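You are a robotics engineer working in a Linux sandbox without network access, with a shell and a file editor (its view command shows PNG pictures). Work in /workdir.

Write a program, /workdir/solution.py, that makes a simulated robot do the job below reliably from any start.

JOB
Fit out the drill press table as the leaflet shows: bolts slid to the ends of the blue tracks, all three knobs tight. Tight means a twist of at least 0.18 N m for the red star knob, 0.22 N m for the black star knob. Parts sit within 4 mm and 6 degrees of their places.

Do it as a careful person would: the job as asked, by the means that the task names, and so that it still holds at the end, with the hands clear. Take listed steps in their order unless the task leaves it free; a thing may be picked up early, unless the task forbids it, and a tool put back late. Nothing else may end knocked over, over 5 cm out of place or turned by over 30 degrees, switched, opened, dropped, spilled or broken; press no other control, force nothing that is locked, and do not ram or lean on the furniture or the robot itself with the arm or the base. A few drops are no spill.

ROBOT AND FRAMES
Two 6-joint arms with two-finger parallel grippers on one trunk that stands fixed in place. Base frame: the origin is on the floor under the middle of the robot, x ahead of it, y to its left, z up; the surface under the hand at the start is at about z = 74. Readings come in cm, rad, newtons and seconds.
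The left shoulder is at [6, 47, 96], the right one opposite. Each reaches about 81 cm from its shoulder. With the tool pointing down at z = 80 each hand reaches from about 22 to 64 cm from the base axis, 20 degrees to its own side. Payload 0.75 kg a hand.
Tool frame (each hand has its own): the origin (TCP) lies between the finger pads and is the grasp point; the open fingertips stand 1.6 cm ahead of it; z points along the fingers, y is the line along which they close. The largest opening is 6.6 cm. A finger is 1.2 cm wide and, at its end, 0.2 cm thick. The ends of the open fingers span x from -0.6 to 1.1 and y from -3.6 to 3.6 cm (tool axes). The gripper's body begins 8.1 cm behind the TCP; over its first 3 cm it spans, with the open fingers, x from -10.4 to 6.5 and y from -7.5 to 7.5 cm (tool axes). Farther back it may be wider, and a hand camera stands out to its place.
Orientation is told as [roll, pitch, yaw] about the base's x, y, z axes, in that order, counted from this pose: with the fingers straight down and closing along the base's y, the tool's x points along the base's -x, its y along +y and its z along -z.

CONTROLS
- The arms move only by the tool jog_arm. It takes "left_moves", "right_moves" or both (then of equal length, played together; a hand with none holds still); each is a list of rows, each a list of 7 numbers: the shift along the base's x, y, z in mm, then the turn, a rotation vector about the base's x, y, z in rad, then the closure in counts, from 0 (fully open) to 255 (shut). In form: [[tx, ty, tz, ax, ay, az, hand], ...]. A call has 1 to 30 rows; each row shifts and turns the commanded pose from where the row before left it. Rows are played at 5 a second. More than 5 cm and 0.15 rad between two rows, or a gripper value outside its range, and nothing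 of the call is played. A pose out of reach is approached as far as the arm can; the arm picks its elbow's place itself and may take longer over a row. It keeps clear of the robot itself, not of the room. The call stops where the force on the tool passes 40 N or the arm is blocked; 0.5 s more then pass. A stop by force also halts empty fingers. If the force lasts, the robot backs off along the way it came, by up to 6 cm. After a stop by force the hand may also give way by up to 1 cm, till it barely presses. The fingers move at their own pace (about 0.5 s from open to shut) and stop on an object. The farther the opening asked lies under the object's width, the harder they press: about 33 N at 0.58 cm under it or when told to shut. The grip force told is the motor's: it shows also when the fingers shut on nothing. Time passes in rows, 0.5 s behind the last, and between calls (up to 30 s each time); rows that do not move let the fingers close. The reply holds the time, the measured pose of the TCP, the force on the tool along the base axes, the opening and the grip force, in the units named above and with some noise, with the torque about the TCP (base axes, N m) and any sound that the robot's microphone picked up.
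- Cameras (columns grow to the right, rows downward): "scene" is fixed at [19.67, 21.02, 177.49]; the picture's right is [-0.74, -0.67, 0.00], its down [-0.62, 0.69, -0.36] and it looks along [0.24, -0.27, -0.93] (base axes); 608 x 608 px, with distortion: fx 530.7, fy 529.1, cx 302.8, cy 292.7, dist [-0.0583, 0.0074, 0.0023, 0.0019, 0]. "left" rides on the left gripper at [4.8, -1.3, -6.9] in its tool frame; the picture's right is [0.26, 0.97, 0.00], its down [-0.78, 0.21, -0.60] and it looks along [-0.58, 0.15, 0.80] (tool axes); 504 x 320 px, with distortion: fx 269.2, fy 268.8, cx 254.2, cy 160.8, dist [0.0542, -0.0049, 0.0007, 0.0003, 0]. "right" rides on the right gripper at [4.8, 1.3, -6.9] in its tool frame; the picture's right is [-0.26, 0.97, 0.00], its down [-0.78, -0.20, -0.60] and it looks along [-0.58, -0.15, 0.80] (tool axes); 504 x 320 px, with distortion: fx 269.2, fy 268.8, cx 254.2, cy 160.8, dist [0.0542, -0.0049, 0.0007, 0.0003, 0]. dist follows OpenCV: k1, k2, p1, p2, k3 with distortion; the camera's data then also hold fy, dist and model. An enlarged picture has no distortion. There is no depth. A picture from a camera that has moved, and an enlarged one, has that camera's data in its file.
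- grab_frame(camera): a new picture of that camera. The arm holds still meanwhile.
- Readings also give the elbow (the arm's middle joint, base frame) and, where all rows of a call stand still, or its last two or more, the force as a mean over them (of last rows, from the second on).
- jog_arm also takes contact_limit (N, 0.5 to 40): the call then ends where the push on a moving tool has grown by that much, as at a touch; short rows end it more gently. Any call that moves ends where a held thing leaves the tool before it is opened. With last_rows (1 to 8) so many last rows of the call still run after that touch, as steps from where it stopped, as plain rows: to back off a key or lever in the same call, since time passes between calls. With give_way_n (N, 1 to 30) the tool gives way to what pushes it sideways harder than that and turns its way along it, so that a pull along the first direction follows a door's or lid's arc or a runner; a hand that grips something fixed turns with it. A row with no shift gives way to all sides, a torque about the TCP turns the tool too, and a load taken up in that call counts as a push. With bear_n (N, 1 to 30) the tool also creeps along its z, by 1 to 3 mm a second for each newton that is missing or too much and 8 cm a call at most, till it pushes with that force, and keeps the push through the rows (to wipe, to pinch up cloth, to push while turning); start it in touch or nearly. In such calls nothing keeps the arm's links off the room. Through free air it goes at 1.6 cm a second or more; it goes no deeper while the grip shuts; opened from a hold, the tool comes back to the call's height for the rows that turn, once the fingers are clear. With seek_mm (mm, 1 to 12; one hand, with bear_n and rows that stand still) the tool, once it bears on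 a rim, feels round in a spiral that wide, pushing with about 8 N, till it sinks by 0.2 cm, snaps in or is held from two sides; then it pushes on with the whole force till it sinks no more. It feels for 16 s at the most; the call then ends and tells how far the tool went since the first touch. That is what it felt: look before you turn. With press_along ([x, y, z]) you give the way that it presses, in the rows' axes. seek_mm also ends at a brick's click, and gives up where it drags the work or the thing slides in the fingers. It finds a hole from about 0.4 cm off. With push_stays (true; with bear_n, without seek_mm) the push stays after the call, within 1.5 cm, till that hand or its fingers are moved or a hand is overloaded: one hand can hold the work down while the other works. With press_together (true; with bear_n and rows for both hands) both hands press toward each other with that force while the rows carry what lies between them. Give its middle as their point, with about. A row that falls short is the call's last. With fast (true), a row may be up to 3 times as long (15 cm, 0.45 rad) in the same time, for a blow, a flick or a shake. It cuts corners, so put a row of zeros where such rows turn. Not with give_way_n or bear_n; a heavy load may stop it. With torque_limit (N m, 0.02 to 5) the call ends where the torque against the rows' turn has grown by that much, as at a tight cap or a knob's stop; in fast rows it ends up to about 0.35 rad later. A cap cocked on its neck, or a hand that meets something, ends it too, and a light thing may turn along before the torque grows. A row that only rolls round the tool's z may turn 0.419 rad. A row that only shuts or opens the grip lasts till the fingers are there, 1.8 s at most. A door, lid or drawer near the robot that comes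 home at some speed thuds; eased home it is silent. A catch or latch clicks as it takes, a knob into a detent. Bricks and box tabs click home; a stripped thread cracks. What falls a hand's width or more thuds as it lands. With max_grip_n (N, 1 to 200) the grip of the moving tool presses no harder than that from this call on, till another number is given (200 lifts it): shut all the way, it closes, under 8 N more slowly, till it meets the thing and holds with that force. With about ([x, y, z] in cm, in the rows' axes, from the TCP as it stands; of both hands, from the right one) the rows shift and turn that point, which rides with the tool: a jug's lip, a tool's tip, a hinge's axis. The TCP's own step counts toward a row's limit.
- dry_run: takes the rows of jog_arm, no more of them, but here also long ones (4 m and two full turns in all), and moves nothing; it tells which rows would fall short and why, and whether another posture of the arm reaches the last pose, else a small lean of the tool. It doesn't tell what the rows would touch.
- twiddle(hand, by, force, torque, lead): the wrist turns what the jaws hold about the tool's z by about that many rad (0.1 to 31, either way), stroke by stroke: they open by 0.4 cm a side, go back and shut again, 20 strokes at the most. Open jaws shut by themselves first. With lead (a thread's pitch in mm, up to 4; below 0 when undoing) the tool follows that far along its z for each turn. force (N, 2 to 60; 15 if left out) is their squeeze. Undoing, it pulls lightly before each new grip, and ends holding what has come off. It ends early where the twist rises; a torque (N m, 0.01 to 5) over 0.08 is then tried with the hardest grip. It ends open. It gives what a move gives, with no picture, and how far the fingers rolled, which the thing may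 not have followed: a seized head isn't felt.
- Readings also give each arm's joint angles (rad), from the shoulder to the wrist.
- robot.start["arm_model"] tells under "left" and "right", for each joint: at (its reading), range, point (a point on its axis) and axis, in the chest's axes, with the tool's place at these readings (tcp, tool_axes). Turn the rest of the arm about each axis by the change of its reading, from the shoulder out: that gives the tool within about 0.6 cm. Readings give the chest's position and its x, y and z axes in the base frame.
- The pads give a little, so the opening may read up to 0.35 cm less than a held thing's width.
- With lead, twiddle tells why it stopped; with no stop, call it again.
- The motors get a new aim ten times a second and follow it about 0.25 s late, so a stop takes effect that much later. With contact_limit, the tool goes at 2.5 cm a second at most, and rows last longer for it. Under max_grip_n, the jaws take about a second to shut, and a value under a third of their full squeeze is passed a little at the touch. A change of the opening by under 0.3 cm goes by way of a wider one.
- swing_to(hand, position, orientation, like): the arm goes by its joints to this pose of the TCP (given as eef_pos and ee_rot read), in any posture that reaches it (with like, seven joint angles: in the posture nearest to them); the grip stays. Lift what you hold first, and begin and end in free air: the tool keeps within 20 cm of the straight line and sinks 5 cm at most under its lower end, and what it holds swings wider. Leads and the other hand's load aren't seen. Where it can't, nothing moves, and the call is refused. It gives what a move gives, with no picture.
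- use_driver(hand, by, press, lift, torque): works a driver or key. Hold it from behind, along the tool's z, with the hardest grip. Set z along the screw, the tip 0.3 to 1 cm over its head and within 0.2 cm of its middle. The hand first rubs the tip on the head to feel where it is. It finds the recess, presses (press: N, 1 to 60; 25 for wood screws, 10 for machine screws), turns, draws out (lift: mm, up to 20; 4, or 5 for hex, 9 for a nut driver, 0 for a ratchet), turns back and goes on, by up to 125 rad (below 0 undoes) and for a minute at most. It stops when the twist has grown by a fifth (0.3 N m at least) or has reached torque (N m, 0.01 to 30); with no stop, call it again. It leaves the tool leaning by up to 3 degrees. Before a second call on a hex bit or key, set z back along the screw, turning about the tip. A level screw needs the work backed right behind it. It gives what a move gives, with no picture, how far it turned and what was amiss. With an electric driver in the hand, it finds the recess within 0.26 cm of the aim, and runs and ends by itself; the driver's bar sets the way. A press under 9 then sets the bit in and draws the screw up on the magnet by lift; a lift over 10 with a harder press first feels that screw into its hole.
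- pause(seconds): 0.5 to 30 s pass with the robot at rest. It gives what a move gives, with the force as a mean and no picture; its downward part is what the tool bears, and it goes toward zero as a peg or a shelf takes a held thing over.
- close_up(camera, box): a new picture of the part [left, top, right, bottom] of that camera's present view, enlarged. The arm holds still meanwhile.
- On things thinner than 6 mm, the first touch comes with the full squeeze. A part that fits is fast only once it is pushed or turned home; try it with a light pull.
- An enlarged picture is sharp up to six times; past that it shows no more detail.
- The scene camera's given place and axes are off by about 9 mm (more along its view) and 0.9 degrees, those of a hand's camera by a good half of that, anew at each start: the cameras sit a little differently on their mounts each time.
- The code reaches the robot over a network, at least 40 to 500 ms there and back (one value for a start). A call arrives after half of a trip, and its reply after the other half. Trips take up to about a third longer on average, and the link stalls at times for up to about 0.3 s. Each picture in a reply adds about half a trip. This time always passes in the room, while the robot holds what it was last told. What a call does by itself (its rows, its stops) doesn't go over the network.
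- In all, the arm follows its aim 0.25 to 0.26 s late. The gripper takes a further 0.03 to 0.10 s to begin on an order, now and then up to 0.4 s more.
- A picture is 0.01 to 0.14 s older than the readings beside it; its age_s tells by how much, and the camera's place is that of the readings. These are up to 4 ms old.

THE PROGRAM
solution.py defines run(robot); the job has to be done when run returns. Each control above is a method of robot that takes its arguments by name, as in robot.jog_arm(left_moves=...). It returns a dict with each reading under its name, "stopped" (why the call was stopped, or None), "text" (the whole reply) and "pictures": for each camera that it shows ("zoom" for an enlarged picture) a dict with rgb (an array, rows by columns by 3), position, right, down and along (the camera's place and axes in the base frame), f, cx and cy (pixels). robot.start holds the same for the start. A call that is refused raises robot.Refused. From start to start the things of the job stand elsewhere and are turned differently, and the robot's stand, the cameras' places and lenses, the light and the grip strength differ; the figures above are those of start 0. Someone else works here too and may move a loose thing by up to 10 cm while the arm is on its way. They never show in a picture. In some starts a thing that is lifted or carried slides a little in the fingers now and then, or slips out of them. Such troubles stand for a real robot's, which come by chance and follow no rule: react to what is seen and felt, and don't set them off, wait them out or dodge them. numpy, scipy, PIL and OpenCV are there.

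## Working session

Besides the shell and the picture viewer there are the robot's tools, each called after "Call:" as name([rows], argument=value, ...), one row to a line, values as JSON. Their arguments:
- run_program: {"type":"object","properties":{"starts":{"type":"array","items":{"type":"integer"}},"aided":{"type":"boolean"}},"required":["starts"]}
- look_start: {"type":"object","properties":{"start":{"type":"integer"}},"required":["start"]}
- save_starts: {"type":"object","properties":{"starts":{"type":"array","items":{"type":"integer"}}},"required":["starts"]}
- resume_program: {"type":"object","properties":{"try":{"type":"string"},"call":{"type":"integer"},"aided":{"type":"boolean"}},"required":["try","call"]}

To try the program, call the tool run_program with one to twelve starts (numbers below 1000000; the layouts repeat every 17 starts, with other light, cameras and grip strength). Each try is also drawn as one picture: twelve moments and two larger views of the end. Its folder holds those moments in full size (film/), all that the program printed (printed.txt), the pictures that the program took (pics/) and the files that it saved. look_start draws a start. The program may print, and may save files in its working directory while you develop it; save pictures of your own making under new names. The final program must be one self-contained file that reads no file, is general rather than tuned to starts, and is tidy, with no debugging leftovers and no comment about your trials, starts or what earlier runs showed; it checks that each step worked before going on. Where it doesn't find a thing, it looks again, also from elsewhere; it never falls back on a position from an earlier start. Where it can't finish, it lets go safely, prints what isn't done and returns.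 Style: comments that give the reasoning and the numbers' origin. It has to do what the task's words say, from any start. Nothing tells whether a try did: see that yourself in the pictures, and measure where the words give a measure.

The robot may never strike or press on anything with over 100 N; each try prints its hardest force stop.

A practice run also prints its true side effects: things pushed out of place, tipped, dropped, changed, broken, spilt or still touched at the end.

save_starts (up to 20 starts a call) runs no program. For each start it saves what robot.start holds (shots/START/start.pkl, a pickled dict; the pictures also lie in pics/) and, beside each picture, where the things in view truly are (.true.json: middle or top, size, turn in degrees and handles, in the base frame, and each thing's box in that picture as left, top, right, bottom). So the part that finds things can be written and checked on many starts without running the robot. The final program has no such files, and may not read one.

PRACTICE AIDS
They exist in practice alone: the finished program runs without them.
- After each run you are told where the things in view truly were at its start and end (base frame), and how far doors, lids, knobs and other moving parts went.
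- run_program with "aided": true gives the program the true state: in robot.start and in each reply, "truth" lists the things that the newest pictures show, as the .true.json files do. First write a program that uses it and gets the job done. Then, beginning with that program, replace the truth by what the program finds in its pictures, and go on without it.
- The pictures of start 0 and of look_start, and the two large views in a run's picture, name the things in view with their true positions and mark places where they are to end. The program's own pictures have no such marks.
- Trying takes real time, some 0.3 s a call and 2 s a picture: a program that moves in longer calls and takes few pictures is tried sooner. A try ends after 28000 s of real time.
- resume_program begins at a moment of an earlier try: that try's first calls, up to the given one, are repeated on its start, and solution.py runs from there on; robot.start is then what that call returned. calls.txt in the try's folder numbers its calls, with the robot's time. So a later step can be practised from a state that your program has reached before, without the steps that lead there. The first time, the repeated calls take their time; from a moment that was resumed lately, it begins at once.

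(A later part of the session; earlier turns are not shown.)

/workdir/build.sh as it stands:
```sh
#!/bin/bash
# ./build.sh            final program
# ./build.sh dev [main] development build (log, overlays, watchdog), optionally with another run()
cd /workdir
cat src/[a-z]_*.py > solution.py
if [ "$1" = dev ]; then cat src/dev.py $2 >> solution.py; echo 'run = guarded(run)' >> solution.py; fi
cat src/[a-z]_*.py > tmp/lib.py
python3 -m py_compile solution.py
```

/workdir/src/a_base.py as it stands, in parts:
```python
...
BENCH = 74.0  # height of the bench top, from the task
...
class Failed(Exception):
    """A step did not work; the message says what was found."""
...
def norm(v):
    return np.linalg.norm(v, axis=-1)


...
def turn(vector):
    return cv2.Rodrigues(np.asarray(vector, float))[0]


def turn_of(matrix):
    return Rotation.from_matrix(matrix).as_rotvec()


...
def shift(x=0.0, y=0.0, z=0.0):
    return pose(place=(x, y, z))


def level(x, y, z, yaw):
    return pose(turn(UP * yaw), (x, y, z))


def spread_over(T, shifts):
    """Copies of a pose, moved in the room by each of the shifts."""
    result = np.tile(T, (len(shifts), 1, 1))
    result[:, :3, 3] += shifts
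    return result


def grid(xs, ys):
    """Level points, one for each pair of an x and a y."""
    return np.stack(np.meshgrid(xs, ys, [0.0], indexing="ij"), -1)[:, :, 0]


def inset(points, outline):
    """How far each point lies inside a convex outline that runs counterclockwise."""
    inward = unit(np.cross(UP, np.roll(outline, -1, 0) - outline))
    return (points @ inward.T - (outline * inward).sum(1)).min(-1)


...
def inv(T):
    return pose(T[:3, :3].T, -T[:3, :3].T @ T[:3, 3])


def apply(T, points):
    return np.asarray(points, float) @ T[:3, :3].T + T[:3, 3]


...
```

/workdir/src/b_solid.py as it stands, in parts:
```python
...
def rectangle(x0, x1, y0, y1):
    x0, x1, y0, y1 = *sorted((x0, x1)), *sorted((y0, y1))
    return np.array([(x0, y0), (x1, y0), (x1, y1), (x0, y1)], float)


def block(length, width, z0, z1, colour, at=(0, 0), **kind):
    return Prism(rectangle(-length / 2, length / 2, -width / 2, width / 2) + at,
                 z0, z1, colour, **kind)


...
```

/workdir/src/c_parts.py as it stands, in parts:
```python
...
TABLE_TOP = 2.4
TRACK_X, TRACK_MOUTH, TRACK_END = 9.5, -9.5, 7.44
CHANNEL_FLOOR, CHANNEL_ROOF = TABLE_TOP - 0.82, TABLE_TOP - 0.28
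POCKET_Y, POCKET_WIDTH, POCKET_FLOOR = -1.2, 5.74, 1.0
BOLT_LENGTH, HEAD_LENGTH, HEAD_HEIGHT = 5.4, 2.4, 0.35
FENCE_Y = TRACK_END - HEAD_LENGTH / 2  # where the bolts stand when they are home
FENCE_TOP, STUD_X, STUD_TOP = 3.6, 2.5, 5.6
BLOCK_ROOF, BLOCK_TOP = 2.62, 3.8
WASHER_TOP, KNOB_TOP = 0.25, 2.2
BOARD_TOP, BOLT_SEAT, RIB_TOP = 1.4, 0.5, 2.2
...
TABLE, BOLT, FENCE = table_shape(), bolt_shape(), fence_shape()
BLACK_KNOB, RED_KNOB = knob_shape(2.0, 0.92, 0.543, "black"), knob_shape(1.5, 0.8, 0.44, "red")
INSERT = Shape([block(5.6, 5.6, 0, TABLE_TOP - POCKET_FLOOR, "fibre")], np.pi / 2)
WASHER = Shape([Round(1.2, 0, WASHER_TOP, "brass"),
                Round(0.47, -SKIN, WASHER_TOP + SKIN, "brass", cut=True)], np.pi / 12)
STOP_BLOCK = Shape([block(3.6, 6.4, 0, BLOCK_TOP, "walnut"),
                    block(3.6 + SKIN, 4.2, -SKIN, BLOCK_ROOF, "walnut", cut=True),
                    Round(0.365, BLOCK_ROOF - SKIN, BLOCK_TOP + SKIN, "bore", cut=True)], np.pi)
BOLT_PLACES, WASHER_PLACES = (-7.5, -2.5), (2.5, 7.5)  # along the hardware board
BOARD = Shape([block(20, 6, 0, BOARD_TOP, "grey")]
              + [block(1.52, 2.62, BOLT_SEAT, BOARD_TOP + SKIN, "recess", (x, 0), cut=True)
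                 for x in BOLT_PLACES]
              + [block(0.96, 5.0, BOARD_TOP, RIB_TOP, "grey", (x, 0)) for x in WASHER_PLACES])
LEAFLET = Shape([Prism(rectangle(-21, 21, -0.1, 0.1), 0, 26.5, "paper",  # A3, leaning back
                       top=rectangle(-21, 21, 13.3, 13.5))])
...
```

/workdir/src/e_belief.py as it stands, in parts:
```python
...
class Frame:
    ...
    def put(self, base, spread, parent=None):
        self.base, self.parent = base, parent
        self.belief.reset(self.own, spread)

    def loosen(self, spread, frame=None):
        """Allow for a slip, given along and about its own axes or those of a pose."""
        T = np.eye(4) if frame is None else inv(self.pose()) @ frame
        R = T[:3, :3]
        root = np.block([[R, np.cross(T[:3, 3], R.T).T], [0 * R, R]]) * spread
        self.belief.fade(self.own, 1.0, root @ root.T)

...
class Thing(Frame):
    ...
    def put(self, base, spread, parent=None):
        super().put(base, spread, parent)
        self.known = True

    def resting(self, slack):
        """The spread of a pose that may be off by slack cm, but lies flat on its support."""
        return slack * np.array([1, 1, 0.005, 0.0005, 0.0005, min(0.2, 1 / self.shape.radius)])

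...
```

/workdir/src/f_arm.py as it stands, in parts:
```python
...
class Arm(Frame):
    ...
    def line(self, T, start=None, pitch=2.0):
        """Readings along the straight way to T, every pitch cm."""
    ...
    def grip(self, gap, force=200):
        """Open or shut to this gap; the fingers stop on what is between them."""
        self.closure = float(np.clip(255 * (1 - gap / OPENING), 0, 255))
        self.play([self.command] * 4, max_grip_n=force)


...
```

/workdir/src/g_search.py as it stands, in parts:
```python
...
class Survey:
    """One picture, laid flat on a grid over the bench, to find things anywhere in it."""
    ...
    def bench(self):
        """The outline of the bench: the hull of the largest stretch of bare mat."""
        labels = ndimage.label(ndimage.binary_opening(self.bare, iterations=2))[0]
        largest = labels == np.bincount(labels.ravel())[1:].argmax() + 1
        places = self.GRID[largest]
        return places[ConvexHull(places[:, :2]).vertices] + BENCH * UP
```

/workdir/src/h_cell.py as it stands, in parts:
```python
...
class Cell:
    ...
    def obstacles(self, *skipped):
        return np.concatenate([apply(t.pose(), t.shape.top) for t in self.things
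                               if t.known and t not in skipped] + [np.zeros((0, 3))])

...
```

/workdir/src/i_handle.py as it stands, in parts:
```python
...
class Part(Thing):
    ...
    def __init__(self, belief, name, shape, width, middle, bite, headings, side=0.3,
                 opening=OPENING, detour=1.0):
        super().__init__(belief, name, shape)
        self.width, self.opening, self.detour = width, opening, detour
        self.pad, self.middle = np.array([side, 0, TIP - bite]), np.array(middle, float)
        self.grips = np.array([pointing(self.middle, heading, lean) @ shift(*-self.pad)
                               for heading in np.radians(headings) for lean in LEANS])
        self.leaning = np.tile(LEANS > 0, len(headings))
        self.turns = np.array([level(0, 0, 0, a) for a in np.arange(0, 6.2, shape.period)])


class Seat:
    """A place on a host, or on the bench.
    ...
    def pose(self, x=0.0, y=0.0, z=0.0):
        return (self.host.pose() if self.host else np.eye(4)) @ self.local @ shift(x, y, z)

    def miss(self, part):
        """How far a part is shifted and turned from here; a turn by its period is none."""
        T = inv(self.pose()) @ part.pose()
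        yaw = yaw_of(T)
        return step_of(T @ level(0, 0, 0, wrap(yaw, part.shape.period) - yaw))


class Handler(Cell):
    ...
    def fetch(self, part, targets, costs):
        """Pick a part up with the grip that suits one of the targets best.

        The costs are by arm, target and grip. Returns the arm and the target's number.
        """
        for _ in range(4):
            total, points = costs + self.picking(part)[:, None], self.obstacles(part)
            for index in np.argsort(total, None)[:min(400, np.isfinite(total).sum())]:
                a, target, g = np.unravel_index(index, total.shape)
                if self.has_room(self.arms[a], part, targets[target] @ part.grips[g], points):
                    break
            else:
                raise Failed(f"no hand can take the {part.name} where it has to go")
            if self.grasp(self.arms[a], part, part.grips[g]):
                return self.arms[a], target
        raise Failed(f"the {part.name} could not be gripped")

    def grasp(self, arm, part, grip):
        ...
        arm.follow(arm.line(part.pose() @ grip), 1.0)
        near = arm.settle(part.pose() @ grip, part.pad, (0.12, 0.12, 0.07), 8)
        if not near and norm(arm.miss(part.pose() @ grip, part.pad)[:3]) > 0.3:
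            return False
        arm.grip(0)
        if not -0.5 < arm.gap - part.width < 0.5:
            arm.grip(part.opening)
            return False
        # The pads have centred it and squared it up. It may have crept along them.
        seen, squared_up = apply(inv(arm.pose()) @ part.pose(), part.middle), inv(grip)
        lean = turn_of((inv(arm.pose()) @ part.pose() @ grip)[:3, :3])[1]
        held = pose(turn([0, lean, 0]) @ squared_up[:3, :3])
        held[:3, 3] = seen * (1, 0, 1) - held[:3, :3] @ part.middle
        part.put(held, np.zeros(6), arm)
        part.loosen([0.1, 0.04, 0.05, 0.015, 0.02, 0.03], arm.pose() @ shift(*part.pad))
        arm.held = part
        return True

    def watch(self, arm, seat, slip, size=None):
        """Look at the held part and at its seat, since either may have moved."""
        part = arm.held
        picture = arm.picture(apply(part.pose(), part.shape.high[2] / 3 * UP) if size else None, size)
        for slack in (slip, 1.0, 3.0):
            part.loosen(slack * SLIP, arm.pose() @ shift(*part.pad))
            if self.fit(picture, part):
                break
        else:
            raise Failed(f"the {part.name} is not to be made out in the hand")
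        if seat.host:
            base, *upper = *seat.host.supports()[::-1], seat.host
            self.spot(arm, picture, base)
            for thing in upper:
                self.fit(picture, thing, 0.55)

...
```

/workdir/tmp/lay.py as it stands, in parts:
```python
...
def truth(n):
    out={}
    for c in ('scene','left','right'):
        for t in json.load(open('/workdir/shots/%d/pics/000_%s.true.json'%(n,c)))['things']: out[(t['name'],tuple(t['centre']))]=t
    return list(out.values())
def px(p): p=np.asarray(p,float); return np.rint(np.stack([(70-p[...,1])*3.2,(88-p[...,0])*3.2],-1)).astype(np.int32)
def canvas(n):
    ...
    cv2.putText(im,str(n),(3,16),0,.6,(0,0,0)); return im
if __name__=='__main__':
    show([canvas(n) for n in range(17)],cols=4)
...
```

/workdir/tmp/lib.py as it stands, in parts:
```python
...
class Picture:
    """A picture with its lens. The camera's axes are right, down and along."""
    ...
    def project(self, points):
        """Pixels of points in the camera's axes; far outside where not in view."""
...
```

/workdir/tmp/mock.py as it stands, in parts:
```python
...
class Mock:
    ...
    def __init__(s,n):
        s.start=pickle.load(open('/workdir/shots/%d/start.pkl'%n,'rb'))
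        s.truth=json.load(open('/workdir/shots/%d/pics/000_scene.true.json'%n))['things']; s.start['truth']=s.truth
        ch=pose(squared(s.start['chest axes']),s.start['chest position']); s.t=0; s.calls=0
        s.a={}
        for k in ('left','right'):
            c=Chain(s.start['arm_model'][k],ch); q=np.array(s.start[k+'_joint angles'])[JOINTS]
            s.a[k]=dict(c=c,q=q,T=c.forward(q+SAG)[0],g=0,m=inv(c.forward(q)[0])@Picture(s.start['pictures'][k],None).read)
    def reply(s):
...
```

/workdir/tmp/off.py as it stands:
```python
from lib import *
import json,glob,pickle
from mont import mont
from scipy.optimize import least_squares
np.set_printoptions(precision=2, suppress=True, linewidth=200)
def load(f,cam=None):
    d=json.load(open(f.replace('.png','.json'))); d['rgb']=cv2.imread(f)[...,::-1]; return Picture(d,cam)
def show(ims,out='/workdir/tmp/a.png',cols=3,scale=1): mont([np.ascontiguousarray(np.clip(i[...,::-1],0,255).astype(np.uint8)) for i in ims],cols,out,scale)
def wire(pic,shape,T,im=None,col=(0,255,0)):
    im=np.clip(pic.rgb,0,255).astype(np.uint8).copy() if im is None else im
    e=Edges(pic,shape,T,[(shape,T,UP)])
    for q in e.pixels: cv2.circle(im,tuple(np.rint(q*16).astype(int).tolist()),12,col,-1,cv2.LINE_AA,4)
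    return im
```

```bash
cd /workdir; python3 - <<'E'
p='src/i_handle.py'; s=open(p).read()
old=s[s.index("        # The pads have centred it and squared it up."):s.index("    def watch(")]
s=s.replace(old,'''        return True

    @staticmethod
    def take_over(arm, part, grip):
        """From now on the part rides in the hand, centred and squared up by the pads."""
        seen = inv(arm.pose()) @ part.pose()
        held = pose(turn([0, turn_of((seen @ grip)[:3, :3])[1], 0]) @ grip[:3, :3].T)
        held[:3, 3] = apply(seen, part.middle) * (1, 0, 1) - held[:3, :3] @ part.middle
        part.put(held, np.zeros(6), arm)
        part.loosen([0.1, 0.04, 0.05, 0.015, 0.02, 0.03], arm.pose() @ shift(*part.pad))
        arm.held = part

''')
s=s.replace('''                return self.arms[a], target
''','''                self.take_over(self.arms[a], part, part.grips[g])
                return self.arms[a], target
''')
s=s.replace('''        self.turns = np.array([level(0, 0, 0, a) for a in np.arange(0, 6.2, shape.period)])
''','''        self.turns = np.array([level(0, 0, 0, a) for a in np.arange(0, 6.2, shape.period)])
        self.seat = self.entrance = None  # where it belongs, and where it is put in
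''')
s=s.replace('''    def miss(self, part):
        """How far a part''','''    def on_table(self):
        """Its pose in the table's axes, once its host is in place."""
        return self.host.seat.on_table() @ self.local if self.host.seat else self.local

    def miss(self, part):
        """How far a part''')
open(p,'w').write(s)
E
cat > src/j_plan.py <<'E'


# ---------------------------------------------------------------- planning

FOOTPRINT = rectangle(-14, 14, -9.5, 9.5)
# Before each track's mouth, a bolt and the fingers on it need a lane.
LANES = [rectangle(x - 2.5, x + 2.5, TRACK_MOUTH - 4.5, TRACK_MOUTH) for x in (-TRACK_X, TRACK_X)]


def outside(points, box):
    """The level distance of points from a rectangle that lies along their axes."""
    return norm(np.maximum(0, np.maximum(box[0] - points[..., :2], points[..., :2] - box[2])))


class Planner(Handler):
    """Decides where the table goes, and where parts are set down on their way."""

    STRIDE = 1.5  # cm between the table's possible places

    def bench_room(self, points):
        """How far points lie inside the bench's edge."""
        return inset(points, apply(self.camera.pose(), self.outline))

    def seating(self, part, tables, margin=0.3):
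        """The strain at a part's seat, for each pose of the table: by arm, pose, turn and grip."""
        seat = part.entrance or part.seat
        local = seat.on_table() @ shift(z=seat.entry)
        cost = self.holding(part, (tables @ local)[:, None] @ part.turns, seat.upright, margin)
        if part.entrance:  # a bolt goes 5 cm in with this grip, and better all the way
            inside, home = (self.holding(part, (tables @ X)[:, None] @ part.turns, False, margin)
                            for X in (local @ shift(y=5), part.seat.on_table()))
            other = home.min((0, 2, 3), keepdims=True) + 1.0
            cost = np.maximum(np.maximum(cost, inside), np.minimum(home, other))
        return cost

    def effort(self, part, tables, margin=0.3):
        """The strain of fitting a part, for each pose of the table: at once, and by a detour."""
        seating = self.seating(part, tables, margin).min(2)
        picking = self.holding(part, part.pose())
        return ((seating + picking[:, None]).min((0, 2)),
                seating.min((0, 2)) + min(picking.min(), 9) + part.detour)

    def spots(self, part, reserved):
        """Poses at which a part can be set down, on the bench or on the table's front strip."""
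        table, radius = self.table.pose(), part.shape.radius
        local = grid(np.arange(-70, 70, 2.0), np.arange(-70.8, 70, 2.0)).reshape(-1, 3)
        on_table = outside(local, FOOTPRINT) == 0
        local[on_table, 2] = TABLE_TOP
        places = apply(table, local)
        near = self.bench_room(places) > 2
        near &= (places[:, 0] < 60) & (abs(places[:, 1]) < 55)
        foot = part.shape.top[::len(part.shape.top) // 40] * (1, 1, 0)
        points, found = np.r_[self.obstacles(part), reserved], []
        trees = [cKDTree(points[points[:, 2] > BENCH + z, :2]) for z in (0, TABLE_TOP + 0.2)]
        for yaw in np.arange(0, 6.2, np.pi / 6):
            feet = local[:, None] + apply(level(0, 0, 0, yaw), foot)
            strip = outside(feet, rectangle(-8.3, 8.3, -9.0, -4.6)).max(1) == 0
            for tree, fit in zip(trees, (near & ~on_table, near & strip)):
                room = apply(table, feet[fit])
                free = ((tree.query(room[..., :2])[0].min(1) > 3.5 - 0.1 * radius)
                        & (self.bench_room(room).min(1) > 2))
                found += list(spread_over(table @ level(0, 0, 0, yaw),
                                          places[fit][free] - table[:3, 3]))
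        return np.array(found).reshape(-1, 4, 4)

    def detours(self, part, table, reserved):
        """Spots for a part, and the strain of going by each to its seat with the table there."""
        spots = self.spots(part, reserved)
        seating = self.seating(part, table[None]).min(2)
        holding = self.holding(part, spots, margin=1.0)
        onward = np.minimum((holding + seating).min((0, 2)), holding.min((0, 2)) + 6)
        far = norm(spots[:, :2, 3] - part.pose()[:2, 3])
        return spots, holding + (onward + 0.005 * far)[:, None]

    def route(self):
        """The best way to slide the table, as level shifts, and the parts that lie in that way."""
        T, stride = self.table.pose(), self.STRIDE
        cells = grid(np.arange(-19, 8), np.arange(-26, 27))
        shifts, here = stride * cells, (19, 26)
        moved = norm(shifts) > 0

        def distance(thing, boxes):
            points = apply(inv(T), apply(thing.pose(), thing.shape.top))
            points = points[thing.shape.top[:, 2] < 6]
            return np.array([np.min([outside(points - s @ T[:3, :3], box) for box in boxes])
                             for s in shifts.reshape(-1, 3)]).reshape(moved.shape)

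        # What a place costs. One that is still to be reached needs 1 cm more of room.
        corners = apply(T, np.c_[FOOTPRINT, np.zeros(4)])
        over = np.maximum(0, -self.bench_room(corners + shifts[:, :, None]).min(-1))
        cost = np.where(over < 4.5 - moved, 0.4 * over, np.inf) + 0.7 * moved
        things = [t for t in self.things if t.known and t.parent is None and t is not self.table]
        prices = np.array([t.detour if isinstance(t, Part) else 1e3 for t in things])
        room = np.array([distance(t, [FOOTPRINT]) for t in things])
        wanted = np.minimum(np.where(prices < 1e3, 3.0, 2.0), room[:, here[0], here[1]] - 0.3)
        touched = room < wanted[:, None, None]
        blocking = np.array([distance(t, LANES) <= 0.7 * moved for t in things])
        cost[(touched | blocking)[prices == 1e3].any(0)] = np.inf
        possible = np.isfinite(cost)
        for part in self.parts:
            for fresh, margin in ((possible & moved, 1.2), (possible & ~moved, 0.4)):
                cost[fresh] += np.minimum(*self.effort(part, spread_over(T, shifts[fresh]), margin))
            possible = np.isfinite(cost)

        # What the way there costs: straight, or with one corner.
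        pulling = self.holding(self.table, spread_over(T, shifts.reshape(-1, 3)))
        gripped = np.isfinite(pulling.min((0, 2))).reshape(moved.shape)
        best, result = 1e3, None
        for i, j in np.argwhere(possible):
            end = shifts[i, j]
            for via in (end / 2, *(axis * (end @ axis) for axis in (*np.eye(3)[:2], *T.T[:2, :3]))):
                length = norm(via) + norm(end - via)
                way = np.r_[np.linspace(0 * via, via, int(norm(via)) + 2),
                            np.linspace(via, end, int(norm(end - via)) + 2)[1:]]
                at = tuple(np.clip(np.rint(way[:, :2] / stride).astype(int) + here, 0,
                                   np.array(moved.shape) - 1).T)
                hit = touched[:, at[0], at[1]].any(1) | blocking[:, i, j]
                total = cost[i, j] + prices @ hit + 0.03 * length
                if total < best and (not length or gripped[at].all() and over[at].max() < 4.5):
                    best, result = total, (way, [t for t, h in zip(things, hit) if h])
        if result is None:
            raise Failed("there is no place for the table where the hands reach all its seats")
        self.plan_cost = best
        return result
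E
cat > src/k_job.py <<'E'


# ---------------------------------------------------------------- the job

class Job(Planner):
    """The leaflet's steps."""

    def __init__(self, robot):
        super().__init__(robot)
        add, around = self.add, range(0, 360, 15)
        # The table is gripped by the strip between its pocket and its front edge.
        strip = POCKET_Y - POCKET_WIDTH / 2 - TRACK_MOUTH
        self.table = add(Part, "table", TABLE, strip, (0, TRACK_MOUTH + strip / 2, 2.0), 0.45,
                         (0, 180))
        self.board = add(Thing, "hardware board", BOARD)
        self.fence = add(Part, "fence", FENCE, 4.0, (0, 0, 2.6), 1.0, (0, 180), detour=2.0)
        self.insert = add(Part, "insert", INSERT, 5.6, (0, 0, 1.1), 0.4, (0, 90, 180, 270))
        self.block = add(Part, "stop block", STOP_BLOCK, 3.6, (0, 0, 3.35), 0.45, (90, 270))
        # A knob is held in two opposite hollows, on the axis that the wrist turns about.
        self.knobs = [add(Part, name, shape, width, (0, 0, 1.55), 0.8, range(0, 360, 60), side=0)
                      for name, shape, width in [("black knob", BLACK_KNOB, 3.55)] * 2
                      + [("red knob", RED_KNOB, 2.65)]]
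        self.bolts = [add(Part, "bolt", BOLT, 0.79, (0, 0, 4.6), 0.8, around, opening=2.8,
                          detour=3.0) for _ in range(2)]
        # A washer overhangs its rib on two sides; there the fingers get past it.
        self.washers = [add(Part, "washer", WASHER, 2.4, (0, 0, WASHER_TOP / 2), 0.3,
                            (60, 90, 120, 240, 270, 300), opening=3.8, detour=3.0)
                        for _ in range(2)]
        self.leaflet = add(Thing, "leaflet", LEAFLET)
        self.parts = [*self.bolts, self.insert, self.fence, *self.washers, *self.knobs[:2],
                      self.block, self.knobs[2]]

    def stock_board(self):
        for parts, places, z in ((self.bolts, BOLT_PLACES, BOLT_SEAT),
                                 (self.washers, WASHER_PLACES, RIB_TOP)):
            for part, x in zip(parts, places):
                part.put(shift(x, 0, z), part.resting(0.1) * (1, 1, 1, 1, 1, 0.5), self.board)

    def assign_seats(self):
        """Of two like parts, the one that lies farther left goes to the track farther left."""
        def leftward(parts):
            return sorted(parts, key=lambda part: part.pose()[1, 3])

        table, fence = self.table, self.fence
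        tracks = np.array([-TRACK_X, TRACK_X]) * (1 if table.pose()[1, 0] > 0 else -1)
        fence_top = TABLE_TOP + FENCE_TOP - CHANNEL_FLOOR  # above a bolt's foot
        free = BOLT_LENGTH - fence_top  # of a bolt, above the fence
        for x, bolt, washer, knob in zip(tracks, leftward(self.bolts), leftward(self.washers),
                                         leftward(self.knobs[:2])):
            bolt.seat = Seat(table, shift(x, FENCE_Y, CHANNEL_FLOOR))
            bolt.entrance = Seat(table, shift(x, TRACK_MOUTH - HEAD_LENGTH / 2 - 0.3,
                                              (CHANNEL_FLOOR + CHANNEL_ROOF - HEAD_HEIGHT) / 2))
            washer.seat = Seat(bolt, shift(z=fence_top), free, free - 0.5)
            knob.seat = Seat(bolt, shift(z=fence_top + WASHER_TOP), free - WASHER_TOP,
                             free - WASHER_TOP - 0.1, upright=True)
        self.insert.seat = Seat(table, shift(0, POCKET_Y, POCKET_FLOOR), 1.4, 0.85)
        fence.seat = Seat(table, shift(0, FENCE_Y, TABLE_TOP), FENCE_TOP + free)
        self.block.seat = Seat(fence, shift(STUD_X, 0, FENCE_TOP - BLOCK_ROOF), BLOCK_ROOF, 0.3)
        block_top = FENCE_TOP + BLOCK_TOP - BLOCK_ROOF
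        self.knobs[2].seat = Seat(fence, shift(STUD_X, 0, block_top), STUD_TOP - block_top,
                                  STUD_TOP - block_top - 0.1, upright=True)
E
./build.sh; cat > tmp/plan.py <<'E'
from lay import *
import mock,sys,time
from multiprocessing import Pool
def make(n):
    J=Job(mock.Mock(n)); tr=truth(n)
    pic=Picture(J.robot.start['pictures']['scene'],J.camera); S=Survey(pic)
    def get(name): return [level(*t['centre'][:2],74,np.radians(t['yaw'])) for t in tr if name in t['name'] and 'leaf' not in t['name']]
    for t,name,k in ((J.table,'table',0),(J.board,'board',0),(J.fence,'fence',0),(J.insert,'insert',0),(J.block,'block',0),(J.knobs[0],'black',0),(J.knobs[1],'black',1),(J.knobs[2],'red',0)):
        g=get(name)
        if len(g)>k: t.put(g[k],np.zeros(6))
        else: print(n,'missing',name); t.put(level(45,-45,74,0),np.zeros(6))
    J.leaflet.put(level(68,2,74,-np.pi/2),np.zeros(6)); J.stock_board(); J.assign_seats()
    o=S.bench(); x0=np.sort(o[:,0])[1]
    J.outline=apply(inv(J.camera.pose()),np.c_[rectangle(EDGE.get(n,x0),88,-60,70),np.full(4,74)]); return J,x0
EDGE={}
def one(n):
    J,x0=make(n); t0=time.time(); im=canvas(n); cv2.line(im,tuple(px([x0,70]).tolist()),tuple(px([x0,-70]).tolist()),(0,150,0))
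    T=J.table.pose(); g=J.holding(J.table,T).min()
    try: way,hit=J.route()
    except Failed as e: print(n,e,'grip',g); return im
    E=shift(*way[-1])@T
    for b in [FOOTPRINT]+LANES: cv2.polylines(im,[px(apply(E,np.c_[b,np.zeros(4)]))],True,(0,160,0),1)
    cv2.polylines(im,[px(way+T[:3,3])],False,(255,0,255),2)
    print(n,'edge',x0,'grip %.1f cost %.1f'%(g,J.plan_cost),way[-1][:2],[t.name for t in hit],' '.join('%.1f%s'%((min(e)[0]),'*'*int(e[1]<e[0])) for e in [[np.array([x[0]]) for x in J.effort(p,E[None])] for p in J.parts]),'%.0fs'%(time.time()-t0),flush=True)
    return im
if __name__=='__main__':
    show(Pool(2).map(one,range(17),1),cols=4,scale=.9)
E
cd tmp; time OMP_NUM_THREADS=1 python3 plan.py 2>&1 | grep -v Warn | sort -n
```

```text
  print(n,'edge',x0,'grip %.1f cost %.1f'%(g,J.plan_cost),way[-1][:2],[t.name for t in hit],' '.join('%.1f%s'%((min(e)[0]),'*'*int(e[1]<e[0])) for e in [[np.array([x[0]]) for x in J.effort(p,E[None])] for p in J.parts]),'%.0fs'%(time.time()-t0),flush=True)
  print(n,'edge',x0,'grip %.1f cost %.1f'%(g,J.plan_cost),way[-1][:2],[t.name for t in hit],' '.join('%.1f%s'%((min(e)[0]),'*'*int(e[1]<e[0])) for e in [[np.array([x[0]]) for x in J.effort(p,E[None])] for p in J.parts]),'%.0fs'%(time.time()-t0),flush=True)
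0 edge 25.5 grip 1.4 cost 6.0 [-13.5  -7.5] [] 1.5 0.0 0.4 0.5 0.0 0.0 0.0 0.2 0.1 1.7* 5s
1 edge 26.0 grip 0.0 cost 8.7 [ -6. -12.] [] 0.8 2.6 0.1 1.6 0.0 0.0 0.0 0.0 0.7 0.0 4s
2 edge 20.5 grip 0.0 cost 8.7 [-1.5 -4.5] [] 0.5 1.1 0.0 0.0 1.9 1.3 0.0 1.3* 0.2 1.2* 6s
3 edge 25.5 grip 0.0 cost 12.6 [-12.   -7.5] ['fence'] 1.6 0.0 0.2 0.4 1.9 0.0 2.0* 1.0* 0.3 0.1 6s
4 edge 25.0 grip 0.7 cost 9.5 [-19.5  -7.5] [] 3.1* 0.2 0.1 0.4 0.7 0.0 1.1* 0.1 0.0 1.1* 5s
5 edge 25.0 grip 0.2 cost 7.6 [-22.5   3. ] ['red knob'] 0.8 0.0 0.0 0.2 0.9 0.0 1.1* 0.0 0.5 0.0 5s
6 edge 19.5 grip 0.0 cost 10.3 [-16.5 -16.5] ['insert', 'red knob'] 2.0 0.4 0.2 2.0* 0.0 0.0 0.1 0.0 0.6 0.0 5s
7 edge 25.0 grip 0.3 cost 7.7 [-21.   -1.5] ['red knob'] 0.7 0.0 0.0 0.5 0.7 0.0 0.0 1.2* 1.0 0.0 6s
8 edge 26.0 grip 0.0 cost 10.2 [-4.5 -9. ] ['black knob'] 3.4* 1.9 0.1 0.4 0.2 0.0 1.0* 0.0 0.2 0.0 4s
9 edge 28.5 grip 0.5 cost 6.9 [-4.5 -9. ] [] 1.2 0.0 0.9 0.2 0.6 0.0 1.0* 0.0 0.1 0.0 5s
10 edge 28.0 grip 0.3 cost 9.5 [0. 0.] [] 1.3 2.1 0.1 0.2 3.0* 0.3 1.3* 1.1* 0.0 0.0 5s
11 edge 26.5 grip 0.0 cost 8.7 [ -7.5 -13.5] [] 0.7 0.0 1.1* 2.0* 0.0 0.0 0.3 0.1 1.0* 1.3* 5s
12 edge 26.0 grip 0.4 cost 7.7 [-12.   -4.5] [] 0.1 1.3 0.7 2.4* 0.2 0.2 0.0 0.0 1.0* 0.1 4s
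13 edge 34.0 grip 1.1 cost 10.0 [-3. -6.] [] 3.5* 0.3 0.3 0.1 2.0 0.0 1.0* 0.1 0.1 1.0* 3s
14 edge 27.5 grip 0.0 cost 10.1 [ -7.5 -15. ] ['black knob', 'red knob'] 1.9 0.2 0.4 2.2* 0.0 0.0 0.0 0.2 1.1* 0.0 4s
15 edge 26.5 grip 0.1 cost 8.5 [-10.5 -10.5] ['red knob'] 0.0 0.0 1.2* 2.1* 0.0 0.0 1.1* 0.0 1.0* 0.0 4s
16 edge 25.5 grip 0.4 cost 8.2 [-13.5 -12. ] ['black knob'] 0.2 0.6 1.1* 2.0* 0.1 0.0 0.0 0.1 1.0* 0.0 4s
real	0m43.468s
user	1m13.812s
sys	0m2.997s
```

View /workdir/tmp/a.png

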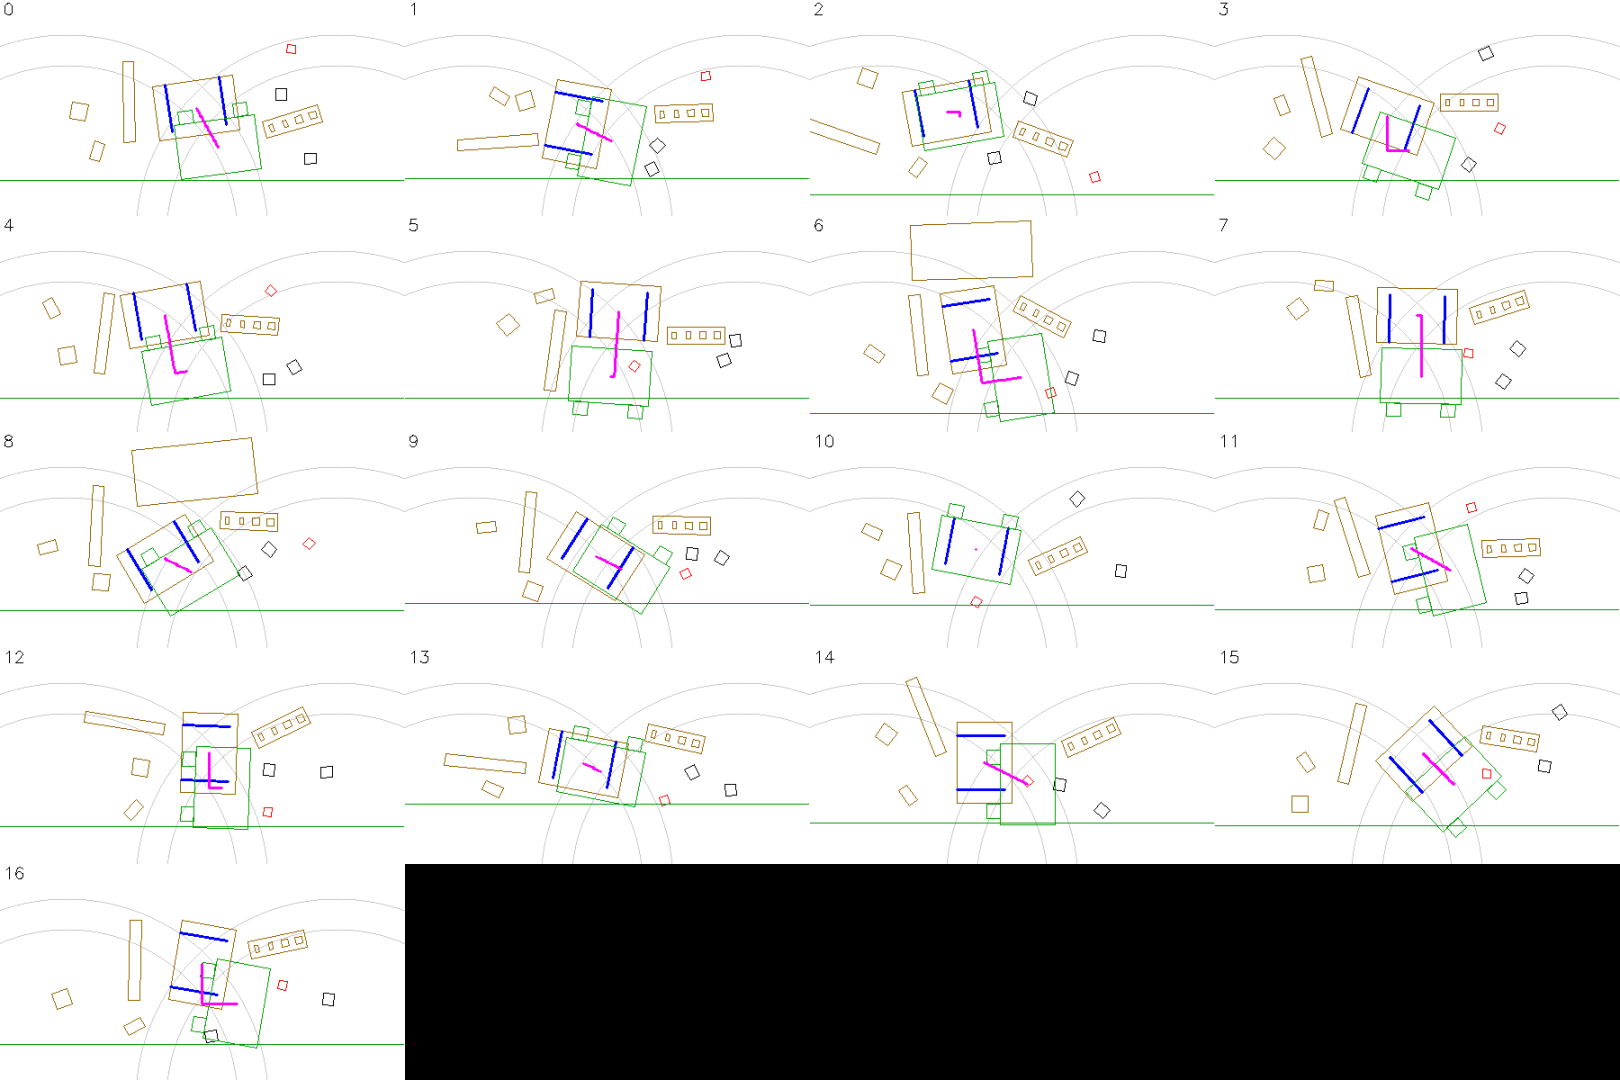

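```bash
cd /workdir/tmp; cat > plat.py <<'E'
from lay import *
ims=[]
for f in ('../runs/008_start1/pics/016_scene.png','../runs/008_start9/pics/016_scene.png','../runs/008_start7/pics/016_scene.png'):
    pic=load(f); im=pic.rgb.astype(np.uint8).copy(); B=inv(pic.read)
    for x,z,col in ((16,83,(255,0,0)),(16,74,(0,255,0)),(20,74,(255,255,0))):
        P=pic.project(apply(B,np.c_[np.full(30,x),np.linspace(-55,55,30),np.full(30,z)]))
        cv2.polylines(im,[P.astype(np.int32)],False,col,1)
    ims.append((255*(im/255.)**.6))
show(ims,scale=.85)
E
python3 plat.py
```

```text
(no output)
```

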